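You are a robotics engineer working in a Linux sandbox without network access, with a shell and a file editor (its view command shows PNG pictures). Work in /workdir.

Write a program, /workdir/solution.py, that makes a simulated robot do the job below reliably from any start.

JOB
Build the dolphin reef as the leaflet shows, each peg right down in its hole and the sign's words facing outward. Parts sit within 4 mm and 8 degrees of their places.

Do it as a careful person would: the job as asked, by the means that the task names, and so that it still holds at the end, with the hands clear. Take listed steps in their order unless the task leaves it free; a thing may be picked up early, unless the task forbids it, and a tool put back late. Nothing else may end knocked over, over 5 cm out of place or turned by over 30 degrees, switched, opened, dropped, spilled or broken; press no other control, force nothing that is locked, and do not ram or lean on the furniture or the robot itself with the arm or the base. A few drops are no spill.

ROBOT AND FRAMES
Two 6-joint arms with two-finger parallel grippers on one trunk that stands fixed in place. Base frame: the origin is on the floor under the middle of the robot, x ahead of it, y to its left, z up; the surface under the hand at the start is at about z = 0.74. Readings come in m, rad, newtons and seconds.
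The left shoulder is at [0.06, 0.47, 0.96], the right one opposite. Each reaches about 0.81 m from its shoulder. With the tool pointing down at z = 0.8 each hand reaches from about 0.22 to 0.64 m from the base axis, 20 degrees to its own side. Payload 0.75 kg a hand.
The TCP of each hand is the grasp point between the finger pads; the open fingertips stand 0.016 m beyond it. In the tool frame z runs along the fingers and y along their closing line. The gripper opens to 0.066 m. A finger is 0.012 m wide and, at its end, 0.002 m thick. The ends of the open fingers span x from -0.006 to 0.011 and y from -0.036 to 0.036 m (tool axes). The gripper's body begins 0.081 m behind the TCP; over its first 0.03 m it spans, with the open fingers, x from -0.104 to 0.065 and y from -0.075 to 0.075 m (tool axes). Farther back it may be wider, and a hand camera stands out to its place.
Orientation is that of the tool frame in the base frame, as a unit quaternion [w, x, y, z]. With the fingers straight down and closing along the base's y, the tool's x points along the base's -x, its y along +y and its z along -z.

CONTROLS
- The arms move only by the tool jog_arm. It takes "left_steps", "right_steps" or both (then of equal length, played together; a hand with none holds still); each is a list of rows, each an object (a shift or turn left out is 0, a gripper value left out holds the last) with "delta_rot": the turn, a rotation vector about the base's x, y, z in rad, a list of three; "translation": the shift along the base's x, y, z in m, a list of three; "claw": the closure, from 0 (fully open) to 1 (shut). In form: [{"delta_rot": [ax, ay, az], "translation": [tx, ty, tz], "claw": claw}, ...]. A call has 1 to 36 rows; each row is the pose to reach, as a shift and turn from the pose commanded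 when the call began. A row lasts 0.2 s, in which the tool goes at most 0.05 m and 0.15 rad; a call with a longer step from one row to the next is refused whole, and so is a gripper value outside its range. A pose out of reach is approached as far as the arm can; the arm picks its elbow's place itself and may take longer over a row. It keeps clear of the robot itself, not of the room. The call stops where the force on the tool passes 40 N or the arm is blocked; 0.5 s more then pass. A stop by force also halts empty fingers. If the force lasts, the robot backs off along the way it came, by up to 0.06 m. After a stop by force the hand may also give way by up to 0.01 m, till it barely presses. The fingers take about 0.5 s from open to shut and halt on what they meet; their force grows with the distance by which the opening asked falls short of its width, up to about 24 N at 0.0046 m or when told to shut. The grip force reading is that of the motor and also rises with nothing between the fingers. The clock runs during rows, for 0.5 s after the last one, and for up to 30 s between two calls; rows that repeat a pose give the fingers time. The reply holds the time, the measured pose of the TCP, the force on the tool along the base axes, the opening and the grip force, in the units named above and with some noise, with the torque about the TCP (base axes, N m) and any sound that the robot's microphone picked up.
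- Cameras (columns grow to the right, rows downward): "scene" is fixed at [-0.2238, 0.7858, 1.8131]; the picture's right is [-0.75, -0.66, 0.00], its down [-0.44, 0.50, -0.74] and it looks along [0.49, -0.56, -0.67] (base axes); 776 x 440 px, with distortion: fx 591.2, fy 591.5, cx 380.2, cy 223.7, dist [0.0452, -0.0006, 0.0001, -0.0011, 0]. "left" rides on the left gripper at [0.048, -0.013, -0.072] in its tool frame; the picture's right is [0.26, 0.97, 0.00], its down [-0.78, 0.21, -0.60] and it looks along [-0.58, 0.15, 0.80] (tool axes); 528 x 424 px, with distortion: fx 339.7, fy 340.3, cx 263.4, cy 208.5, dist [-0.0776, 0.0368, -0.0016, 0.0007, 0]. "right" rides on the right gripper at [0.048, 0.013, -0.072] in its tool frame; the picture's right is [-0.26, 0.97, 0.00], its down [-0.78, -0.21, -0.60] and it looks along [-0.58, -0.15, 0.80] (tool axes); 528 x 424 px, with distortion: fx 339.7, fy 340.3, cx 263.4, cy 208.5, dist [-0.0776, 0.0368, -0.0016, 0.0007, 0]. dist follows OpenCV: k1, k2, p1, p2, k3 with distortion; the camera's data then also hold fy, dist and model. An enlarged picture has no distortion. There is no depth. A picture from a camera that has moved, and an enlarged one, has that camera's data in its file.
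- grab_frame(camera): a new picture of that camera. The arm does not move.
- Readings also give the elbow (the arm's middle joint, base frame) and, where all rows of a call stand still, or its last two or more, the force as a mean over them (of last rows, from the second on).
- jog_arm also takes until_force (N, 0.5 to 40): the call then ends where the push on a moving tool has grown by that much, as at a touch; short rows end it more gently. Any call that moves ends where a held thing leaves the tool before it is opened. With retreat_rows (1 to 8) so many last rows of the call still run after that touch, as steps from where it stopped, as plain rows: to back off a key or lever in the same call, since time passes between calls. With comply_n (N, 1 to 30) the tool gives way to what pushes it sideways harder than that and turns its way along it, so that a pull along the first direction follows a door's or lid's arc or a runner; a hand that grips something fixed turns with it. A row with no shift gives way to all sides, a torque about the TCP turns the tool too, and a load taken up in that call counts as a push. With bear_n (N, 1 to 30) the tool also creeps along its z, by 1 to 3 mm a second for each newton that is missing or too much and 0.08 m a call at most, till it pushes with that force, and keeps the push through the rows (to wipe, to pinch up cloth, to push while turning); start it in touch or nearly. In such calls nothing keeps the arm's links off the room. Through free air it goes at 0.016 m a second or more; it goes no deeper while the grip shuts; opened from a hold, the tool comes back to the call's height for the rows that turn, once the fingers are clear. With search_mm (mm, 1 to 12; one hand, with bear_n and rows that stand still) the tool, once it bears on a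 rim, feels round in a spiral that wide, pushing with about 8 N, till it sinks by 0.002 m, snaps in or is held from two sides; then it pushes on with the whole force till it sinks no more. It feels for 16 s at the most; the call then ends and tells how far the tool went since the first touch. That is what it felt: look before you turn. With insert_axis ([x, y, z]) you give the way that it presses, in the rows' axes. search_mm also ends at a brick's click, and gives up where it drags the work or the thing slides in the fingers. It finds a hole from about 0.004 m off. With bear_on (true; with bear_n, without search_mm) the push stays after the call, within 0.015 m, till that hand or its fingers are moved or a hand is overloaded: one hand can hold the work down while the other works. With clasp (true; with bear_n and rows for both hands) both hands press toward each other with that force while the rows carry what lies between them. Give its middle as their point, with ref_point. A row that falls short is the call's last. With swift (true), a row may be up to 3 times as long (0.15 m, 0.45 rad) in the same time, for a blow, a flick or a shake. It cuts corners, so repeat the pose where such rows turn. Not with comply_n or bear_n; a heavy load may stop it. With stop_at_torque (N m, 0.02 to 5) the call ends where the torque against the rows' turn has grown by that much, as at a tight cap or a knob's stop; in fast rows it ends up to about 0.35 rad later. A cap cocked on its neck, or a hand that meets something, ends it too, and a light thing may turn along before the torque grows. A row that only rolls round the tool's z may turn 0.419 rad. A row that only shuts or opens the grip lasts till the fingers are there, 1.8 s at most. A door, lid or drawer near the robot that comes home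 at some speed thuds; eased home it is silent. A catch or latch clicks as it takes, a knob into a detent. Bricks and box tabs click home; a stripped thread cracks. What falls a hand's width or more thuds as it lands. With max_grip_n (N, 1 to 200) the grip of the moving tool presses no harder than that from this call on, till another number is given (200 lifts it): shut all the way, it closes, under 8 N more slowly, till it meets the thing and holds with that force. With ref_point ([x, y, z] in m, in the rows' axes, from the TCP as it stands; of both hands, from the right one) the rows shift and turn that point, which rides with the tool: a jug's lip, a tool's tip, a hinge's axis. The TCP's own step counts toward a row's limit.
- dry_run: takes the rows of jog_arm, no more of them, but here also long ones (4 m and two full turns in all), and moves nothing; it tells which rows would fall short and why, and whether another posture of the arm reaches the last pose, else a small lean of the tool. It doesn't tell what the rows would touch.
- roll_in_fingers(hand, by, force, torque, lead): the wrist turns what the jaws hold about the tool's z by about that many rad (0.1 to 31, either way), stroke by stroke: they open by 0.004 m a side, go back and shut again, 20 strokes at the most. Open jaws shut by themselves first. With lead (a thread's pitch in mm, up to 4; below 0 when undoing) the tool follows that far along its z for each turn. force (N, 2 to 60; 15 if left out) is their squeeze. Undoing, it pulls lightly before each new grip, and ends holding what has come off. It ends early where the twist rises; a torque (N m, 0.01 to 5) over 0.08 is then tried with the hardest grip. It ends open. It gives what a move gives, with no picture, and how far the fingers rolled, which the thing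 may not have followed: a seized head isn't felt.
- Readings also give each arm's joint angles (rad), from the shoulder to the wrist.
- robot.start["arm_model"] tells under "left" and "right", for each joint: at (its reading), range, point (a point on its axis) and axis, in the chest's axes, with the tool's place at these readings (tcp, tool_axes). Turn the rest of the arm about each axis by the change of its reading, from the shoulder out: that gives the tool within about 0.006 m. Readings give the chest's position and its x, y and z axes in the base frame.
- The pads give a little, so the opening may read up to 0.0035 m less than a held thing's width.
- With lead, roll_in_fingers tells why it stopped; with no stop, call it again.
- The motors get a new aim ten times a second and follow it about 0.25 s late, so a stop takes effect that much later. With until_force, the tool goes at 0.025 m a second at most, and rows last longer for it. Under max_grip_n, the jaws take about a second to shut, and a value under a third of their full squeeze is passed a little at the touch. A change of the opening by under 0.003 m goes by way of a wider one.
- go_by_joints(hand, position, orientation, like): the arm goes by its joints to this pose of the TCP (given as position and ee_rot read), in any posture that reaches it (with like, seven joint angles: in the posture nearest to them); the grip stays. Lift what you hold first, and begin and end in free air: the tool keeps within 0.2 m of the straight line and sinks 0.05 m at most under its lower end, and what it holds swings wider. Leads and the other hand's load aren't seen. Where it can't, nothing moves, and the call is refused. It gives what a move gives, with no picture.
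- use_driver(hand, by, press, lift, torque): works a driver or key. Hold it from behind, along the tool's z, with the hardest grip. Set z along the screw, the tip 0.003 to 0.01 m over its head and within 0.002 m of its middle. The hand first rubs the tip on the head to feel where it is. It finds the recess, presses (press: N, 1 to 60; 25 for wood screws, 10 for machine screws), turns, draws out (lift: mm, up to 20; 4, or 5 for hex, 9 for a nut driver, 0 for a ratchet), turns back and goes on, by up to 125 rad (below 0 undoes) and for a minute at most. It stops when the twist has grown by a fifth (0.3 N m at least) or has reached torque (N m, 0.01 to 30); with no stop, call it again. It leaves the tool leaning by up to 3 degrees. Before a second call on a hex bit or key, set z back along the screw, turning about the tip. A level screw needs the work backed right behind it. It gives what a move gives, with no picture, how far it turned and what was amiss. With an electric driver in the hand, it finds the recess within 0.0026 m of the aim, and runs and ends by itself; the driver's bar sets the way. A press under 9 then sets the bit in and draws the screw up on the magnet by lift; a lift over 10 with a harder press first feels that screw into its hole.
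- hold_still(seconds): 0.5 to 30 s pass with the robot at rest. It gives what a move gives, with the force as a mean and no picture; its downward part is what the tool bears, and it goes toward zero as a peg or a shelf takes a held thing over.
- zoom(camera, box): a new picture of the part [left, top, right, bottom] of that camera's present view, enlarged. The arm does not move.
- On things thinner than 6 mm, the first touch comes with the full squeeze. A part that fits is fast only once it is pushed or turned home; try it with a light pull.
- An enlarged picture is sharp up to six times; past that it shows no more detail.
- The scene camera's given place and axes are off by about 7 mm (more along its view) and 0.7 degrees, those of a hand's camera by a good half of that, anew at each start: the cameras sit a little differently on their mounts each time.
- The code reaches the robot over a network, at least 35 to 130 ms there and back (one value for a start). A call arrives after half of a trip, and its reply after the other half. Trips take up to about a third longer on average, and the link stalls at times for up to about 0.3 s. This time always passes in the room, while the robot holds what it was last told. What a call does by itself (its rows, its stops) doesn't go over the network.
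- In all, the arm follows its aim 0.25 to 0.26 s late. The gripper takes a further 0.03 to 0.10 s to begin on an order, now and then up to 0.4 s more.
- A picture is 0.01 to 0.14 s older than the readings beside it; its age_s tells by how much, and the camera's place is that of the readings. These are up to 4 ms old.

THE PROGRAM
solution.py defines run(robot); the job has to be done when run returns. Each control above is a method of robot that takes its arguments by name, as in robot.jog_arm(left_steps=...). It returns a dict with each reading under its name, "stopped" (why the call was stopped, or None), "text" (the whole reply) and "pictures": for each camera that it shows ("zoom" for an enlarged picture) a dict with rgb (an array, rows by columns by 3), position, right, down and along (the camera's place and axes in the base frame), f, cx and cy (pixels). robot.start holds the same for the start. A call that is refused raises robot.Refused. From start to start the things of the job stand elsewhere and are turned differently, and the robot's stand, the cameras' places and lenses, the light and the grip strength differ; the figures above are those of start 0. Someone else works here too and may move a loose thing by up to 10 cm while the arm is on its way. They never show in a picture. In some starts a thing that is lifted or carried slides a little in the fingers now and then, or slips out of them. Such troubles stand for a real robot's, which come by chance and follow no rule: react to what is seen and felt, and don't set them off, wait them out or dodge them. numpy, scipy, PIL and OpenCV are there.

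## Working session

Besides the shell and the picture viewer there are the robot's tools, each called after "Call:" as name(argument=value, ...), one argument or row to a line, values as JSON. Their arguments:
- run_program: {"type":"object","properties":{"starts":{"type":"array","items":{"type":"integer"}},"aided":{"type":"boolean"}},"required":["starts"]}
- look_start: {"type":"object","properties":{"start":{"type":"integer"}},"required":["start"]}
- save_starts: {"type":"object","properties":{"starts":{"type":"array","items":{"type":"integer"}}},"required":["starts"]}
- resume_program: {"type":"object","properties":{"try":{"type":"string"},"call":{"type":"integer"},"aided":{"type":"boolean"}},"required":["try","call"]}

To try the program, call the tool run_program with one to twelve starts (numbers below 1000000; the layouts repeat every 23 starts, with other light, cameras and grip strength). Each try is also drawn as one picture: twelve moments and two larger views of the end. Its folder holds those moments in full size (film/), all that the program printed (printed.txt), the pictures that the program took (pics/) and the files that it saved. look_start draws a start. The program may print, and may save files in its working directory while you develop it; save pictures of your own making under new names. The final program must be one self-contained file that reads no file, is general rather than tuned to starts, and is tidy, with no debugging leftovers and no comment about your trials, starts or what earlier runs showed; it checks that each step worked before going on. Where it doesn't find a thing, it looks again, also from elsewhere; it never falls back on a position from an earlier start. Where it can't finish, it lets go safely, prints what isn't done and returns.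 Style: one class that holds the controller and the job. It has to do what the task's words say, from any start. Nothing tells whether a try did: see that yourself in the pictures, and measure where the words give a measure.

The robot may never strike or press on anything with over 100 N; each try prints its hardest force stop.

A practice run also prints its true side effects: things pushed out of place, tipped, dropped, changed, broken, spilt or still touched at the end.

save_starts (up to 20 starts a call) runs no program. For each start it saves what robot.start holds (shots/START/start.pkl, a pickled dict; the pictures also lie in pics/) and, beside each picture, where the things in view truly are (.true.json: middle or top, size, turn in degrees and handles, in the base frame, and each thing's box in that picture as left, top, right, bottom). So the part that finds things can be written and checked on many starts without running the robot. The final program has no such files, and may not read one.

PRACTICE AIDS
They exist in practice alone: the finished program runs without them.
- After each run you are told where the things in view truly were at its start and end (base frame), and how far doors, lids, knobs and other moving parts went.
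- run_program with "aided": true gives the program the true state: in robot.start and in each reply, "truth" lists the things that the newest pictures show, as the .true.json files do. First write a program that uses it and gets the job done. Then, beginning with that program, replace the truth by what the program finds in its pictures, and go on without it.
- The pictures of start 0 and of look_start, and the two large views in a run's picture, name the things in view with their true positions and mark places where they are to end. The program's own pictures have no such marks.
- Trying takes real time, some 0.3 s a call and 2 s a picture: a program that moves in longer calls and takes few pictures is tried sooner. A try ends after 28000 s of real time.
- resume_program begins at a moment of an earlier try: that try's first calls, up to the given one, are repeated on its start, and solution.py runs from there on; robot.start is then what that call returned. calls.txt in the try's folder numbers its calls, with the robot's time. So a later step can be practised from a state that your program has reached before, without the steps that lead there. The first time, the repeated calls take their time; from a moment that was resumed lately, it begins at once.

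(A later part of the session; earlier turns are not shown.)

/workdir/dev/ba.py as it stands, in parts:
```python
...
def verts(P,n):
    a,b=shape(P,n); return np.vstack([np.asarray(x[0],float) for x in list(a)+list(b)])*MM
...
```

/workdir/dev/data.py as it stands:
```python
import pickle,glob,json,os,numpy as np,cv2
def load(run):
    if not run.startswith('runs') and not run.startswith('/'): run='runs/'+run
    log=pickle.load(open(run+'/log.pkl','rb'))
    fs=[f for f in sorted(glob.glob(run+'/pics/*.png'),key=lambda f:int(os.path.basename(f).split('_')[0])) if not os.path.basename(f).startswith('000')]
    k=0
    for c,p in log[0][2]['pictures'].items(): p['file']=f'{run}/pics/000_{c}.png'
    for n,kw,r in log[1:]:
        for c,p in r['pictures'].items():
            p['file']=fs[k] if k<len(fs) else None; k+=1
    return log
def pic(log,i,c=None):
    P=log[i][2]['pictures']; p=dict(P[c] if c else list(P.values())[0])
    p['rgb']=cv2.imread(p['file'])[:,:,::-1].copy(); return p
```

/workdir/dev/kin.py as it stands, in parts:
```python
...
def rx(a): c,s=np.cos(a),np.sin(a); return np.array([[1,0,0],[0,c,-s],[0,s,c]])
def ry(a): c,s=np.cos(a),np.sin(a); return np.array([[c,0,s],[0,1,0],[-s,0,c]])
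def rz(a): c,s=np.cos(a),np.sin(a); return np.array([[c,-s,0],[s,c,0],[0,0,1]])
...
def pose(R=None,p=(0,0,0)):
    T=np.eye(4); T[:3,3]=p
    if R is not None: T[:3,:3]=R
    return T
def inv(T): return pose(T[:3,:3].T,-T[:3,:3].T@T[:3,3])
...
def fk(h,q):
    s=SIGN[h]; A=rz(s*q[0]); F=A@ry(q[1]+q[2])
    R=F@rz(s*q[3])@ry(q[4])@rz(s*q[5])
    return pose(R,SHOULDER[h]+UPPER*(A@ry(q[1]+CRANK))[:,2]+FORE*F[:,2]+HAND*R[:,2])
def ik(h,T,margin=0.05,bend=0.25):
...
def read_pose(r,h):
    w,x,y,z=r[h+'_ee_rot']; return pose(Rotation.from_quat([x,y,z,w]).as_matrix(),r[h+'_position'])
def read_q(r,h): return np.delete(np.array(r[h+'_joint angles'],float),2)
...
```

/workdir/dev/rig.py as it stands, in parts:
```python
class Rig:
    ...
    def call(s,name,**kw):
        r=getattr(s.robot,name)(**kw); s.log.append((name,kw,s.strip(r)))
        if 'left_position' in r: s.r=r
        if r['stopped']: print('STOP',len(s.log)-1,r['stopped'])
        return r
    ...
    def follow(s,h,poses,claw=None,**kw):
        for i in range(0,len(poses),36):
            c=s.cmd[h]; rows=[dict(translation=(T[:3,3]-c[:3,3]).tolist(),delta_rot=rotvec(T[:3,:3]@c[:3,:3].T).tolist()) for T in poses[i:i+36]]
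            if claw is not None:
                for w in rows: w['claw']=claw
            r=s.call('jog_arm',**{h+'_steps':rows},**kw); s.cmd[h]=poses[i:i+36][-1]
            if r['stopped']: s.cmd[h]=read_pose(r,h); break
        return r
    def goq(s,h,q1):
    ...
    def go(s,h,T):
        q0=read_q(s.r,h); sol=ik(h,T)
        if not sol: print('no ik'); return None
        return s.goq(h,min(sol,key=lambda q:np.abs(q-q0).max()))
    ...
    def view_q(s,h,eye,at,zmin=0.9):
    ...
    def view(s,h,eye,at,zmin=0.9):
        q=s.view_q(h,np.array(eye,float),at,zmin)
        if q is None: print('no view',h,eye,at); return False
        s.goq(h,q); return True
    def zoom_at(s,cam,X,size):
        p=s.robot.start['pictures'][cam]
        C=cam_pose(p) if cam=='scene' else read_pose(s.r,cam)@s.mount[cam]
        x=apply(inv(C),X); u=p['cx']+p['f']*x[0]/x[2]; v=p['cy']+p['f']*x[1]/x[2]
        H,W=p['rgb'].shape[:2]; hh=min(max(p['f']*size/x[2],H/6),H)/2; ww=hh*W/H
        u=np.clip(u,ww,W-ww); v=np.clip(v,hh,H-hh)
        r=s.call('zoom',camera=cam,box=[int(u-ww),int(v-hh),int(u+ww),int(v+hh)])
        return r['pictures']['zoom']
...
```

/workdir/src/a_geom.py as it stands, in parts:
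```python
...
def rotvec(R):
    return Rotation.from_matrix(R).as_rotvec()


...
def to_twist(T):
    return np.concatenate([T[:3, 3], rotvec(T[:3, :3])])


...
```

View /workdir/tmp/m.png

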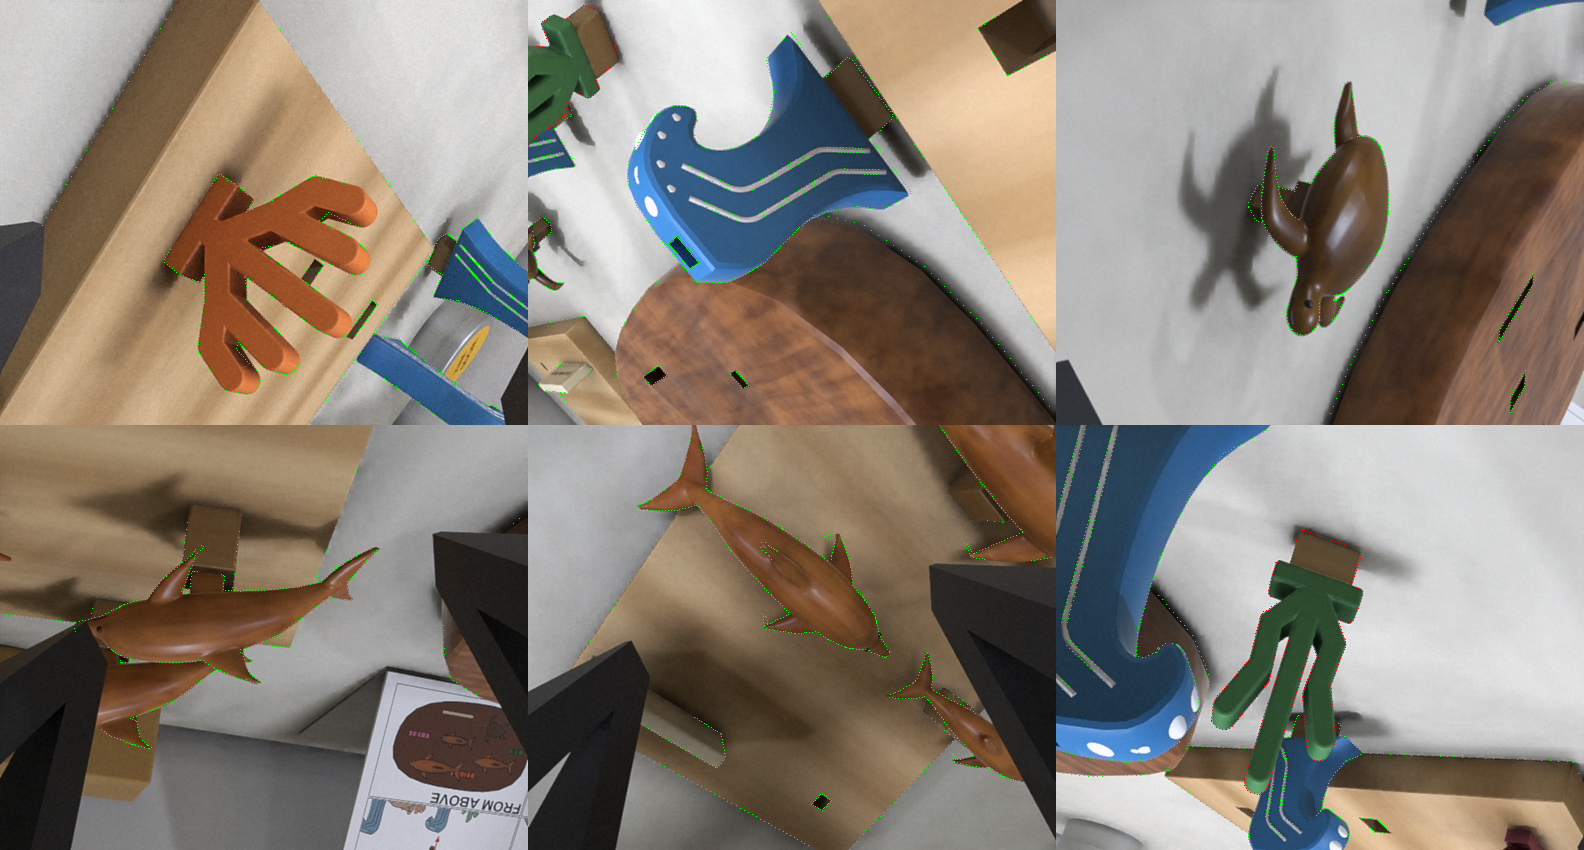

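```bash
cd /workdir; cat > dev/pp.py <<'EOF'
from ba import *
P=json.load(open('dev/params.json'))
def r(x,k=1): return {a:r(b,3 if a=='scale' else 2 if a in('play','chords','socket','holes','posts') else 1) for a,b in x.items()} if isinstance(x,dict) else [r(a,k) for a in x] if isinstance(x,list) else round(x,k)
for n in sys.argv[1:]:
    print(n,json.dumps(r(P[n]),separators=(',',':')))
    if n!='dolphin': v=verts(P,n)*1000; print('   ',v.min(0).round(1),v.max(0).round(1))
EOF
python3 dev/pp.py short tall dolphin dl dm ds boardR boardL base sign| cut -c1-900
cat > dev/armerr.py <<'EOF'
from ba import *
np.set_printoptions(precision=1,suppress=True,linewidth=200)
D=pickle.load(open('dev/ba.pkl','rb')); out=[]
for R,d in D.items():
    L=load(R)
    for g,c in d['cams'].items():
        if g=='scene': continue
        h=L[c['ii'][0]][1]['camera']; r=L[g][2]; T=read_pose(r,h); M=inv(T)@c['C0']
        prev=[x[2] for x in L[:g] if 'left_position' in x[2]]; q=read_q(r,h)
        dirn=np.zeros(6)
        for p in prev[::-1]:
            dq=q-read_q(p,h); dirn=np.where((dirn==0)&(np.abs(dq)>0.02),np.sign(dq),dirn)
        out.append((R,h,q,c['C0'],c['C'],M,dirn,c['q']))
pickle.dump(out,open('dev/armerr.pkl','wb'))
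for h in('left','right'):
    Ms=[o[5] for o in out if o[1]==h]; print(h,np.round(np.median([to_twist(m) for m in Ms],0),5).tolist(),np.std([to_twist(m) for m in Ms],0)*1000)
for R,h,q,C0,C,M,dirn,qq in out:
    if R=='006_start4' and h=='right':
        T0=C0@inv(M);T=C@inv(M); print(q,dirn,(T[:3,3]-T0[:3,3])*1000,rotvec(T0[:3,:3].T@T[:3,:3])/DEG)
EOF
python3 dev/armerr.py
```

```text
short {"back":[[-28.1,0],[-22.3,6.1],[-17.5,14.6],[-15.0,23.8],[-14.3,32.0],[-14.9,45.9],[-13.4,51.1],[-7.8,57.8],[7.7,57.7],[16.7,56.7],[23.6,54.1],[26.7,50.6],[29.7,42.7],[28.8,38.1]],"front":[[24.2,0],[16.3,4.4],[10.8,12.6],[9.4,22.6],[11.0,31.4],[13.5,35.9],[15.6,37.9],[17.6,39.0],[18.6,38.9],[19.5,38.9],[21.3,37.7],[22.4,35.3],[24.4,34.0],[26.2,34.7]],"stripe":[[-18.9,2.6],[-9.8,14.2],[-4.7,42.7],[9.5,50.9],[-11.8,2.6],[-2.9,13.9],[1.8,38.8],[16.5,46.8]],"bevel":1.3,"socket":[0.27,8.4]}
    [-28.1  -9.1 -13. ] [29.7  9.1 58. ]
tall {"back":[[-27.8,0],[-21.0,15.7],[-17.1,32.0],[-14.7,51.5],[-14.0,74.7],[-14.7,96.9],[-14.2,112.1],[-12.1,119.5],[-7.3,124.9],[9.3,124.8],[20.1,123.2],[25.6,119.6],[27.6,116.3],[30.0,110.3],[29.0,104.7]],"front":[[24.7,0],[16.4,15.4],[11.9,33.6],[10.0,56.1],[10.1,77.7],[11.9,97.4],[14.2,103.1],[15.6,104.3],[16.7,105.3],[19.5,105.8],[20.8,105.3],[22.4,103.2],[23.7,101.4],[25.0,101.0],[26.6,101.6]],"stripe":[[-18.7,1.9],[-9.1,32.1],[-4.2,109.9],[9.5,117.9],[-11.6,1.9],[-2.2,31.6],[2.8,106.3],[16.5,113.8]],"bevel":1.3,"socket":[0.57,8.45]}
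    [-27.8  -9.1 -13. ] [ 30.    9.1 125. ]
dolphin {"collar":[6.1,6.0],"body":[[-55.1,0,-8.2,2.5,0.3],[-43.5,0,-0.9,3.5,4.0],[-37.1,0,3.4,4.9,5.6],[-25.7,0,10.4,8.2,9.0],[-16.3,0,14.3,9.9,10.7],[-5.2,0,17.9,11.2,12.6],[3.8,0,20.6,11.9,13.0],[12.0,0,23.1,11.5,12.2],[22.1,0,24.4,10.3,11.4],[28.6,0,25.4,8.7,9.7],[30.6,0,25.2,7.7,8.5],[37.9,0,24.9,3.8,3.2],[45.6,0,26.1,1.5,1.5]],"fin":[[-5.0,0,29.2,11.2,2.9],[-12.4,0,36.1,6.2,1.9],[-18.4,0,38.7,3.7,1.5],[-22.2,0,39.7,1.7,1.2]],"flipper":[[15.2,7.9,16.2,5.9,3.3],[10.6,16.2,10.8,4.2,2.0],[4.5,23.3,5.1,0.5,1.0],[3.0,20.5,-0.7,1.1,0.3]],"fluke":[[-48.8,-0.5,-5.2,6.1,2.6],[-52.7,7.9,-7.6,4.5,2.2],[-56.5,13.6,-9.4,2.4,1.7],[-61.1,18.5,-11.3,0.6,0.7]],"chords":[[0.27,0.31],[0.39,0.38]]}
dl {"scale":1.257,"offset":[-0.1,-1.9]}
    [-77.6 -30.2 -16.9] [57.5 30.2 48.1]
dm {"scale":1.0,"offset":[0,0]}
    [-61.6 -24.1 -13. ] [45.8 24.1 39.7]
ds {"scale":0.772,"offset":[0.1,1.7]}
    [-47.5 -18.6 -13. ] [35.4 18.6 32.4]
boardR {"play":1.0,"holes":[[-57.81,-84.98],[58.17,-85.02]],"posts":[[-0.05,90.04],[-52.02,5.11],[76.13,5.04]],"post":[9.9,8.9]}
    [-100. -115.  -20.] [100. 115.  28.]
boardL {"play":1.01,"holes":[[-50,-85],[50,-85],[-50,0],[50,0],[-50,85],[50,85]]}
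    [-100. -115.  -20.] [100. 115.   0.]
base {"rim":[[168.7,21.8],[161.4,48.0],[142.7,70.3],[112.0,86.5],[74.5,95.1],[33.1,98.4],[-38.7,99.4],[-80.4,96.2],[-118.6,86.6],[-147.8,69.1],[-162.8,46.4],[-167.8,23.0],[-167.4,-20.1],[-162.6,-45.3],[-148.2,-68.7],[-119.5,-87.2],[-81.6,-97.5],[-37.8,-101.0],[29.3,-98.1],[72.6,-92.6],[108.6,-82.1],[137.6,-65.2],[155.7,-43.7],[165.7,-17.3]],"bevel":2.4,"play":0.32,"holes":[[-132.93,-7.6],[-77.91,28.48],[-14.99,62.62],[65.06,55.74],[115.27,-11.31],[27.18,-11.37],[-64.67,-49.52],[37.4,-69.45]]}
    [-167.8 -101.   -42. ] [168.7  99.4   0. ]
sign {"bevel":1.2}
    [-38.  -4. -13.] [38.  4. 26.]
left [0.04865, -0.01305, -0.07127, -0.54407, -0.41837, 1.26336] [0.7 0.7 0.5 1.6 1.  1.2]
right [0.0481, 0.01312, -0.07223, -0.44838, -0.58198, 1.75893] [0.8 0.8 0.5 1.8 1.5 1.1]
[ 0.8  0.9  0.9  0.8  1.5 -1.7] [ 1.  1. -1.  1. -1. -1.] [ 2.3 -6.2 -1.5] [-0.5 -1.8 -0.8]
[ 1.2  0.3  2.  -0.3  0.2 -0.3] [ 1.  1.  1. -1. -1.  1.] [ 6.1 -7.8 -3.5] [-0.3  0.9 -1. ]
[ 0.5  1.1  0.7  0.8  1.6 -2.8] [ 1.  1. -1.  1.  1. -1.] [ 1.  -1.6  2.1] [ 0.  -1.6 -1.5]
[0.8 0.9 0.8 0.3 1.6 0.5] [ 1. -1.  1. -1. -1.  1.] [-1.5 -8.6  1. ] [ 0.3  1.4 -1.4]
[ 0.8  0.3  2.1  1.1  0.3 -1.3] [ 1.  1.  1.  1. -1. -1.] [ 1.5 -3.  -2.1] [-1.2 -0.1 -1. ]
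[ 0.6  0.8  1.   0.4  1.4 -1.5] [-1.  1. -1. -1.  1. -1.] [ 1.9 -3.8 -0.7] [-1.2 -0.5 -1.3]
[ 1.   0.3  1.9 -0.1  0.5  0.7] [ 1.  1.  1. -1. -1.  1.] [ 1.3 -9.  -4.4] [ 0.9  0.9 -1.1]
[ 0.   0.6  1.8  0.7  1.6 -1.4] [-1.  1.  1.  1.  1. -1.] [ 2.  -3.1  1.2] [-1.3 -0.5 -1.4]
[ 1.1  0.6  1.5 -0.2  1.6  1.4] [ 1.  1. -1. -1. -1.  1.] [-1.4 -9.   2.9] [ 1.5  0.3 -1.3]
[ 0.7  1.1  0.6  0.1  2.1 -2.9] [-1.  1.  1.  1.  1. -1.] [-0.6 -2.6  0.8] [ 0.1 -1.7 -1.5]
[ 1.5 -0.3  2.5 -0.5  0.9  0.9] [ 1. -1.  1. -1. -1.  1.] [  5.1 -11.2  -0.8] [ 1.2  0.8 -1.1]
[ 0.8  0.4  1.7  0.1  1.4 -0.6] [-1.  1. -1.  1.  1. -1.] [ 2.  -7.5  1.1] [-1.   0.8 -1.3]
[0.9 0.6 1.5 0.1 1.5 2.6] [ 1.  1. -1. -1.  1.  1.] [-2.9 -4.1  2.1] [ 1.2 -1.  -1.3]
```

```bash
cd /workdir; cat > dev/e4.py <<'EOF'
HOME={'left':np.array([-0.6,0.0,1.5,0,1.4,0]),'right':np.array([0.25,-0.3,1.7,0,1.5,0])}
def jgo(g,h,q):
    T=fk(h,q); x,y,z,w=Rotation.from_matrix(T[:3,:3]).as_quat()
    r=g.call('go_by_joints',hand=h,position=T[:3,3].tolist(),orientation=[w,x,y,z],like=np.insert(q,2,0).tolist()); g.cmd[h]=T; return r
def main(g):
    h='right'; g.goq('left',HOME['left']); g.goq(h,HOME[h]); B=np.array(g.truth['reef base']['centre']); idx=[]
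    for X,s in ((B,0.3),([0.52,0.27,0.77],0.35),([0.52,-0.38,0.77],0.35)): g.zoom_at('scene',np.array(X),s)
    full=lambda c:g.call('zoom',camera=c,box=[0,0,528,424])
    T=pose(rx(0.5)@rz(np.pi/2)@ry(np.pi),B+[-0.02,-0.08,0.13]); q0=ik(h,T)[0]; print(q0)
    print(jgo(g,h,q0)['text'][-900:]); idx.append(('A',len(g.log)-1,q0.copy())); full(h)
    for j in range(6):
        for k,m in enumerate([1,2,3,4,5,4,3,2,1,0,-1,-2,-3,-4,-5,-4,-3,-2,-1,0]):
            q=q0.copy(); q[j]+=m*(0.006 if j<3 else 0.015); g.follow(h,[fk(h,q)]*2); idx.append(('A',len(g.log)-1,q))
            if k%2==0: full(h)
    rng=np.random.default_rng(1); n=0
    while n<22:
        e=B+[rng.uniform(-0.22,0),rng.uniform(-0.25,0),rng.uniform(0.2,0.3)]
        q=g.view_q(h,e,B,0.91)
        if q is None: continue
        q[5]=np.clip(q[5]+rng.uniform(-.4,.4),-3,3)
        g.goq(h,q); idx.append(('B',len(g.log)-1,q)); full(h); n+=1
    g.goq(h,ik(h,pose(ry(np.pi),[0.32,-0.2,0.98]))[0])
    for c in (0,0.25,0.5,0.73,0.82,1):
        g.follow(h,[g.cmd[h]]*4,claw=c); idx.append(('C',len(g.log)-1,c)); full(h)
    X=np.array([0.36,-0.02,1.03])
    g.view('left',X+[0,0.23,0.03],X)
    for c in (0,0.25,0.5,0.73,0.82,1,0):
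        g.follow('left',[g.cmd['left']]*4,claw=c); idx.append(('CL',len(g.log)-1,c)); full('left')
    for yaw,tilt in ((0,0),(0.8,0),(1.57,0),(1.57,0.7),(1.57,1.3),(2.4,0.3),(3.14,0),(0,0.2),(-0.8,0.3),(-1.57,0)):
        R=rx(tilt)@rz(yaw)@ry(np.pi); g.go(h,pose(R,X+0.05*R[:,2]))
        for c in (0,0.78):
            g.follow(h,[g.cmd[h]]*4,claw=c); idx.append(('D',len(g.log)-1,c)); g.zoom_at('left',X,0.2)
    pickle.dump((idx,g.truth),open('idx.pkl','wb'))
EOF
cat dev/kin.py dev/rig.py dev/e4.py > solution.py
```

```text
(no output)
```

Call:
run_program(
  starts=[6],
  aided=true,
)

```text
start 6: the program crashed; ended at 5 s after 2 calls; force stops 0; side effects: none; picture: runs/007_start6/film.png
truly, at the start (base frame, m): orange coral middle [0.454, 0.35, 0.779], turned -90.0 degrees; pink coral middle [0.454, 0.25, 0.774], turned -90.0 degrees; green seaweed middle [0.548, 0.433, 0.781], turned -76.0 degrees; tall wave middle [0.745, 0.257, 0.809], turned 33.0 degrees; medium wave middle [0.709, 0.431, 0.792], turned 58.0 degrees; short wave middle [0.729, 0.324, 0.775], turned -11.0 degrees; pegged turtle middle [0.443, -0.498, 0.759], turned -92.0 degrees; title sign middle [0.43, -0.263, 0.766], turned -84.0 degrees; large leaping dolphin middle [0.609, -0.293, 0.804], turned -84.0 degrees; medium leaping dolphin middle [0.519, -0.252, 0.802], turned -84.0 degrees; small leaping dolphin middle [0.532, -0.381, 0.798], turned -84.0 degrees; side fin middle [0.464, 0.702, 0.748], turned -90.0 degrees; side fin middle [0.459, 0.617, 0.748], turned -90.0 degrees; hammer snout middle [0.459, 0.534, 0.747], turned -84.0 degrees; hinge pin middle [0.578, 0.676, 0.761], turned -90.0 degrees; shark head middle [0.554, 0.818, 0.761], turned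 -90.0 degrees
truly, at the end (base frame, m): pink coral middle [0.454, 0.25, 0.774], turned -90.0 degrees; green seaweed middle [0.548, 0.433, 0.781], turned -76.0 degrees; tall wave middle [0.745, 0.257, 0.809], turned 33.0 degrees; short wave middle [0.729, 0.324, 0.775], turned -11.0 degrees; pegged turtle middle [0.443, -0.498, 0.759], turned -92.0 degrees; title sign middle [0.43, -0.263, 0.766], turned -84.0 degrees; large leaping dolphin middle [0.609, -0.293, 0.804], turned -84.0 degrees; medium leaping dolphin middle [0.519, -0.252, 0.802], turned -84.0 degrees; small leaping dolphin middle [0.532, -0.381, 0.798], turned -84.0 degrees; side fin middle [0.464, 0.702, 0.748], turned -90.0 degrees; side fin middle [0.459, 0.617, 0.748], turned -90.0 degrees; hinge pin middle [0.578, 0.676, 0.761], turned -90.0 degrees; hinge pin middle [0.578, 0.632, 0.761], turned -90.0 degrees; hammer snout middle [0.459, 0.534, 0.747], turned -84.0 degrees; hinge pin middle [0.578, 0.588, 0.761], turned -90.0 degrees; shark head middle [0.554, 0.818, 0.761], turned -90.0 degrees
real 2.5004563331604004
Traceback (most recent call last):
  File "solution.py", line 112, in run
    try: main(g)
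         ~~~~^^^
  File "solution.py", line 136, in main
    h='right'; g.goq('left',HOME['left']); g.goq(h,HOME[h]); B=np.array(g.truth['reef base']['centre']); idx=[]
                                                                        ~~~~~~~^^^^^^^^^^^^^
KeyError: 'reef base'
```

```bash
cd /workdir && ls && ls dev src runs && cat dev/kin.py dev/rig.py dev/e4.py
```

```text
dev
mont.py
pics
runs
shots
solution.py
src
start0
tmp
dev:
armerr.pkl
armerr.py
ba.pkl
ba.py
ba_init.py
ba_run.py
ba_show.py
col0.py
data.py
e1.py
e2.py
e3.py
e4.py
kin.py
params.json
params0.py
pp.py
r2.py
rect.py
rig.py
show3.py

runs:
003_start1
004_start1
005_start0
005_start11
005_start15
005_start18
005_start20
005_start3
005_start4
005_start8
006_start4
006_start7
006_start8
007_start6

src:
a_geom.py
c_vision.py
import numpy as np, cv2, pickle, time
from scipy.spatial.transform import Rotation
SIGN={'left':-1.0,'right':1.0}
SHOULDER={'left':np.array([0.06,0.47,0.96]),'right':np.array([0.06,-0.47,0.96])}
UPPER,FORE,HAND,CRANK=0.30585,0.3,0.1997,0.196
QMIN=np.array([-3.05,-1.815,0.035,-3.05,-1.83,-3.05]); QMAX=np.array([3.05,1.2217,3.1,3.05,2.199,3.05])
def rx(a): c,s=np.cos(a),np.sin(a); return np.array([[1,0,0],[0,c,-s],[0,s,c]])
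def ry(a): c,s=np.cos(a),np.sin(a); return np.array([[c,0,s],[0,1,0],[-s,0,c]])
def rz(a): c,s=np.cos(a),np.sin(a); return np.array([[c,-s,0],[s,c,0],[0,0,1]])
def unit(v): v=np.asarray(v,float); return v/np.linalg.norm(v)
def pose(R=None,p=(0,0,0)):
    T=np.eye(4); T[:3,3]=p
    if R is not None: T[:3,:3]=R
    return T
def inv(T): return pose(T[:3,:3].T,-T[:3,:3].T@T[:3,3])
def rotvec(R): return Rotation.from_matrix(R).as_rotvec()
def rot(v): return cv2.Rodrigues(np.asarray(v,float))[0]
def apply(T,P): return np.asarray(P)@T[:3,:3].T+T[:3,3]
def fk(h,q):
    s=SIGN[h]; A=rz(s*q[0]); F=A@ry(q[1]+q[2])
    R=F@rz(s*q[3])@ry(q[4])@rz(s*q[5])
    return pose(R,SHOULDER[h]+UPPER*(A@ry(q[1]+CRANK))[:,2]+FORE*F[:,2]+HAND*R[:,2])
def ik(h,T,margin=0.05,bend=0.25):
    s=SIGN[h]; w=T[:3,3]-HAND*T[:3,2]-SHOULDER[h]
    d=np.linalg.norm(w); c=(d*d-UPPER**2-FORE**2)/(2*UPPER*FORE)
    if c>np.cos(bend) or c<-1: return []
    b=np.arccos(c); az=np.arctan2(w[1],w[0])
    a=np.arctan2(np.hypot(w[0],w[1]),w[2])-np.arctan2(FORE*np.sin(b),UPPER+FORE*c)
    M=(rz(az)@ry(a+b)).T@T[:3,:3]; out=[]
    for k in (1,-1):
        q=np.array([s*az,a-CRANK,b+CRANK,s*np.arctan2(k*M[1,2],k*M[0,2]),k*np.arccos(np.clip(M[2,2],-1,1)),s*np.arctan2(k*M[2,1],-k*M[2,0])])
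        if np.all(q>QMIN+margin) and np.all(q<QMAX-margin): out.append(q)
    return out
def read_pose(r,h):
    w,x,y,z=r[h+'_ee_rot']; return pose(Rotation.from_quat([x,y,z,w]).as_matrix(),r[h+'_position'])
def read_q(r,h): return np.delete(np.array(r[h+'_joint angles'],float),2)
def cam_pose(p):
    R=np.column_stack([p['right'],p['down'],p['along']]); u,_,vt=np.linalg.svd(R); return pose(u@vt,p['position'])
class Rig:
    def __init__(s,robot):
        s.robot=robot; s.r=dict(robot.start); s.log=[('start',{},s.strip(robot.start))]
        s.mount={h:inv(read_pose(s.r,h))@cam_pose(robot.start['pictures'][h]) for h in SIGN}
        s.cmd={h:read_pose(s.r,h) for h in SIGN}
        s.truth={}
        for t in robot.start.get('truth',[]):
            n=t['name']
            if n=='drying board': n+=' L' if t['centre'][1]>0 else ' R'
            s.truth[n]=t
    def strip(s,r):
        o={k:v for k,v in r.items() if k!='pictures'}
        o['pictures']={c:{k:v for k,v in p.items() if k!='rgb'} for c,p in r.get('pictures',{}).items()}
        return o
    def call(s,name,**kw):
        r=getattr(s.robot,name)(**kw); s.log.append((name,kw,s.strip(r)))
        if 'left_position' in r: s.r=r
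        if r['stopped']: print('STOP',len(s.log)-1,r['stopped'])
        return r
    def save(s): pickle.dump(s.log,open('log.pkl','wb'))
    def follow(s,h,poses,claw=None,**kw):
        for i in range(0,len(poses),36):
            c=s.cmd[h]; rows=[dict(translation=(T[:3,3]-c[:3,3]).tolist(),delta_rot=rotvec(T[:3,:3]@c[:3,:3].T).tolist()) for T in poses[i:i+36]]
            if claw is not None:
                for w in rows: w['claw']=claw
            r=s.call('jog_arm',**{h+'_steps':rows},**kw); s.cmd[h]=poses[i:i+36][-1]
            if r['stopped']: s.cmd[h]=read_pose(r,h); break
        return r
    def goq(s,h,q1):
        q0=read_q(s.r,h); sol=ik(h,s.cmd[h],0,0)
        if sol: q0=min(sol,key=lambda q:np.abs(q-q0).max())
        n=2
        while True:
            P=[fk(h,q0+(q1-q0)*t) for t in np.linspace(0,1,n+1)]
            if all(np.linalg.norm(a[:3,3]-b[:3,3])<0.04 and np.linalg.norm(rotvec(a[:3,:3]@b[:3,:3].T))<0.13 for a,b in zip(P,P[1:])): break
            n+=1
        P=P[1:]+[P[-1]]*2
        for i in range(0,len(P),20): r=s.follow(h,P[i:i+20])
        return r
    def go(s,h,T):
        q0=read_q(s.r,h); sol=ik(h,T)
        if not sol: print('no ik'); return None
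        return s.goq(h,min(sol,key=lambda q:np.abs(q-q0).max()))
    def line(s,h,T,step=0.02,**kw):
        c=s.cmd[h]; w=rotvec(T[:3,:3]@c[:3,:3].T); d=T[:3,3]-c[:3,3]
        n=int(max(np.linalg.norm(d)/step,np.linalg.norm(w)/0.1))+1
        return s.follow(h,[pose(rot(w*t)@c[:3,:3],c[:3,3]+d*t) for t in np.arange(1,n+1)/n],**kw)
    def view_q(s,h,eye,at,zmin=0.9):
        z=unit(np.array(at)-eye); x=unit(np.cross(z,[0.01,0.02,1])); R0=np.column_stack([x,np.cross(z,x),z]); best=None
        q0=read_q(s.r,h)
        for up in (0.25,0.1,0.35):
          for a in np.radians(np.arange(0,360,15)):
            T=pose(R0@rz(a)@rx(-up),eye)@inv(s.mount[h])
            if T[2,3]<zmin: continue
            for q in ik(h,T,0.1):
                if q[4]<0.2: continue
                c=np.abs(q-q0).sum()*0.3+abs(q[3])+abs(up-0.25)*5
                if best is None or c<best[0]: best=(c,q)
        return None if best is None else best[1]
    def view(s,h,eye,at,zmin=0.9):
        q=s.view_q(h,np.array(eye,float),at,zmin)
        if q is None: print('no view',h,eye,at); return False
        s.goq(h,q); return True
    def zoom_at(s,cam,X,size):
        p=s.robot.start['pictures'][cam]
        C=cam_pose(p) if cam=='scene' else read_pose(s.r,cam)@s.mount[cam]
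        x=apply(inv(C),X); u=p['cx']+p['f']*x[0]/x[2]; v=p['cy']+p['f']*x[1]/x[2]
        H,W=p['rgb'].shape[:2]; hh=min(max(p['f']*size/x[2],H/6),H)/2; ww=hh*W/H
        u=np.clip(u,ww,W-ww); v=np.clip(v,hh,H-hh)
        r=s.call('zoom',camera=cam,box=[int(u-ww),int(v-hh),int(u+ww),int(v+hh)])
        return r['pictures']['zoom']
def run(robot):
    g=Rig(robot); t=time.time()
    try: main(g)
    finally: g.save(); print('real',time.time()-t)
def spheres(h,q):
    s=SIGN[h]; A=rz(s*q[0]); S=SHOULDER[h]; E=S+UPPER*(A@ry(q[1]+CRANK))[:,2]; K=S+0.3*(A@ry(q[1]))[:,2]; T=fk(h,q); W=T[:3,3]-HAND*T[:3,2]
    P=[S+(K-S)*t for t in np.linspace(0,1,7)]+[E+(W-E)*t for t in np.linspace(0,1,7)]+list(apply(T,[[0,0,-.15],[0,0.04,-.1],[0,-0.04,-.1],[0,0,-.05],[0,0,-.01],[.07,0,-.09],[-.07,0,-.09]]))
    return np.array(P)
def park(g,h):
    C=g.robot.start['pictures']['scene']['position']
    X=np.array([[x,y,0.78] for x in np.linspace(0.27,0.77,8) for y in np.linspace(-0.55,0.5,16)]); D=X-C; D/=np.linalg.norm(D,axis=1)[:,None]
    best=None
    for az in ((0,-0.5,-1,-1.5,0.8,1.4) if h=='left' else (0.2,0.7,1.3)):
        for q2 in (-0.9,-0.5,0,0.4):
            for e in (1.2,1.6):
                q=np.array([az,q2,e-q2,0,np.pi-e-0.2,0]); P=spheres(h,q)
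                if P[-3,2]<0.98: continue
                V=P-C; d=np.linalg.norm(np.cross(D[:,None],V[None]),axis=2).min(1)
                c=(d<0.05).sum()+0.5*abs(az)+0.5*abs(q2)
                if best is None or c<best[0]: best=(c,q)
    g.goq(h,best[1])
HOME={'left':np.array([-0.6,0.0,1.5,0,1.4,0]),'right':np.array([0.25,-0.3,1.7,0,1.5,0])}
def jgo(g,h,q):
    T=fk(h,q); x,y,z,w=Rotation.from_matrix(T[:3,:3]).as_quat()
    r=g.call('go_by_joints',hand=h,position=T[:3,3].tolist(),orientation=[w,x,y,z],like=np.insert(q,2,0).tolist()); g.cmd[h]=T; return r
def main(g):
    h='right'; g.goq('left',HOME['left']); g.goq(h,HOME[h]); B=np.array(g.truth['reef base']['centre']); idx=[]
    for X,s in ((B,0.3),([0.52,0.27,0.77],0.35),([0.52,-0.38,0.77],0.35)): g.zoom_at('scene',np.array(X),s)
    full=lambda c:g.call('zoom',camera=c,box=[0,0,528,424])
    T=pose(rx(0.5)@rz(np.pi/2)@ry(np.pi),B+[-0.02,-0.08,0.13]); q0=ik(h,T)[0]; print(q0)
    print(jgo(g,h,q0)['text'][-900:]); idx.append(('A',len(g.log)-1,q0.copy())); full(h)
    for j in range(6):
        for k,m in enumerate([1,2,3,4,5,4,3,2,1,0,-1,-2,-3,-4,-5,-4,-3,-2,-1,0]):
            q=q0.copy(); q[j]+=m*(0.006 if j<3 else 0.015); g.follow(h,[fk(h,q)]*2); idx.append(('A',len(g.log)-1,q))
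            if k%2==0: full(h)
    rng=np.random.default_rng(1); n=0
    while n<22:
        e=B+[rng.uniform(-0.22,0),rng.uniform(-0.25,0),rng.uniform(0.2,0.3)]
        q=g.view_q(h,e,B,0.91)
        if q is None: continue
        q[5]=np.clip(q[5]+rng.uniform(-.4,.4),-3,3)
        g.goq(h,q); idx.append(('B',len(g.log)-1,q)); full(h); n+=1
    g.goq(h,ik(h,pose(ry(np.pi),[0.32,-0.2,0.98]))[0])
    for c in (0,0.25,0.5,0.73,0.82,1):
        g.follow(h,[g.cmd[h]]*4,claw=c); idx.append(('C',len(g.log)-1,c)); full(h)
    X=np.array([0.36,-0.02,1.03])
    g.view('left',X+[0,0.23,0.03],X)
    for c in (0,0.25,0.5,0.73,0.82,1,0):
        g.follow('left',[g.cmd['left']]*4,claw=c); idx.append(('CL',len(g.log)-1,c)); full('left')
    for yaw,tilt in ((0,0),(0.8,0),(1.57,0),(1.57,0.7),(1.57,1.3),(2.4,0.3),(3.14,0),(0,0.2),(-0.8,0.3),(-1.57,0)):
        R=rx(tilt)@rz(yaw)@ry(np.pi); g.go(h,pose(R,X+0.05*R[:,2]))
        for c in (0,0.78):
            g.follow(h,[g.cmd[h]]*4,claw=c); idx.append(('D',len(g.log)-1,c)); g.zoom_at('left',X,0.2)
    pickle.dump((idx,g.truth),open('idx.pkl','wb'))
```

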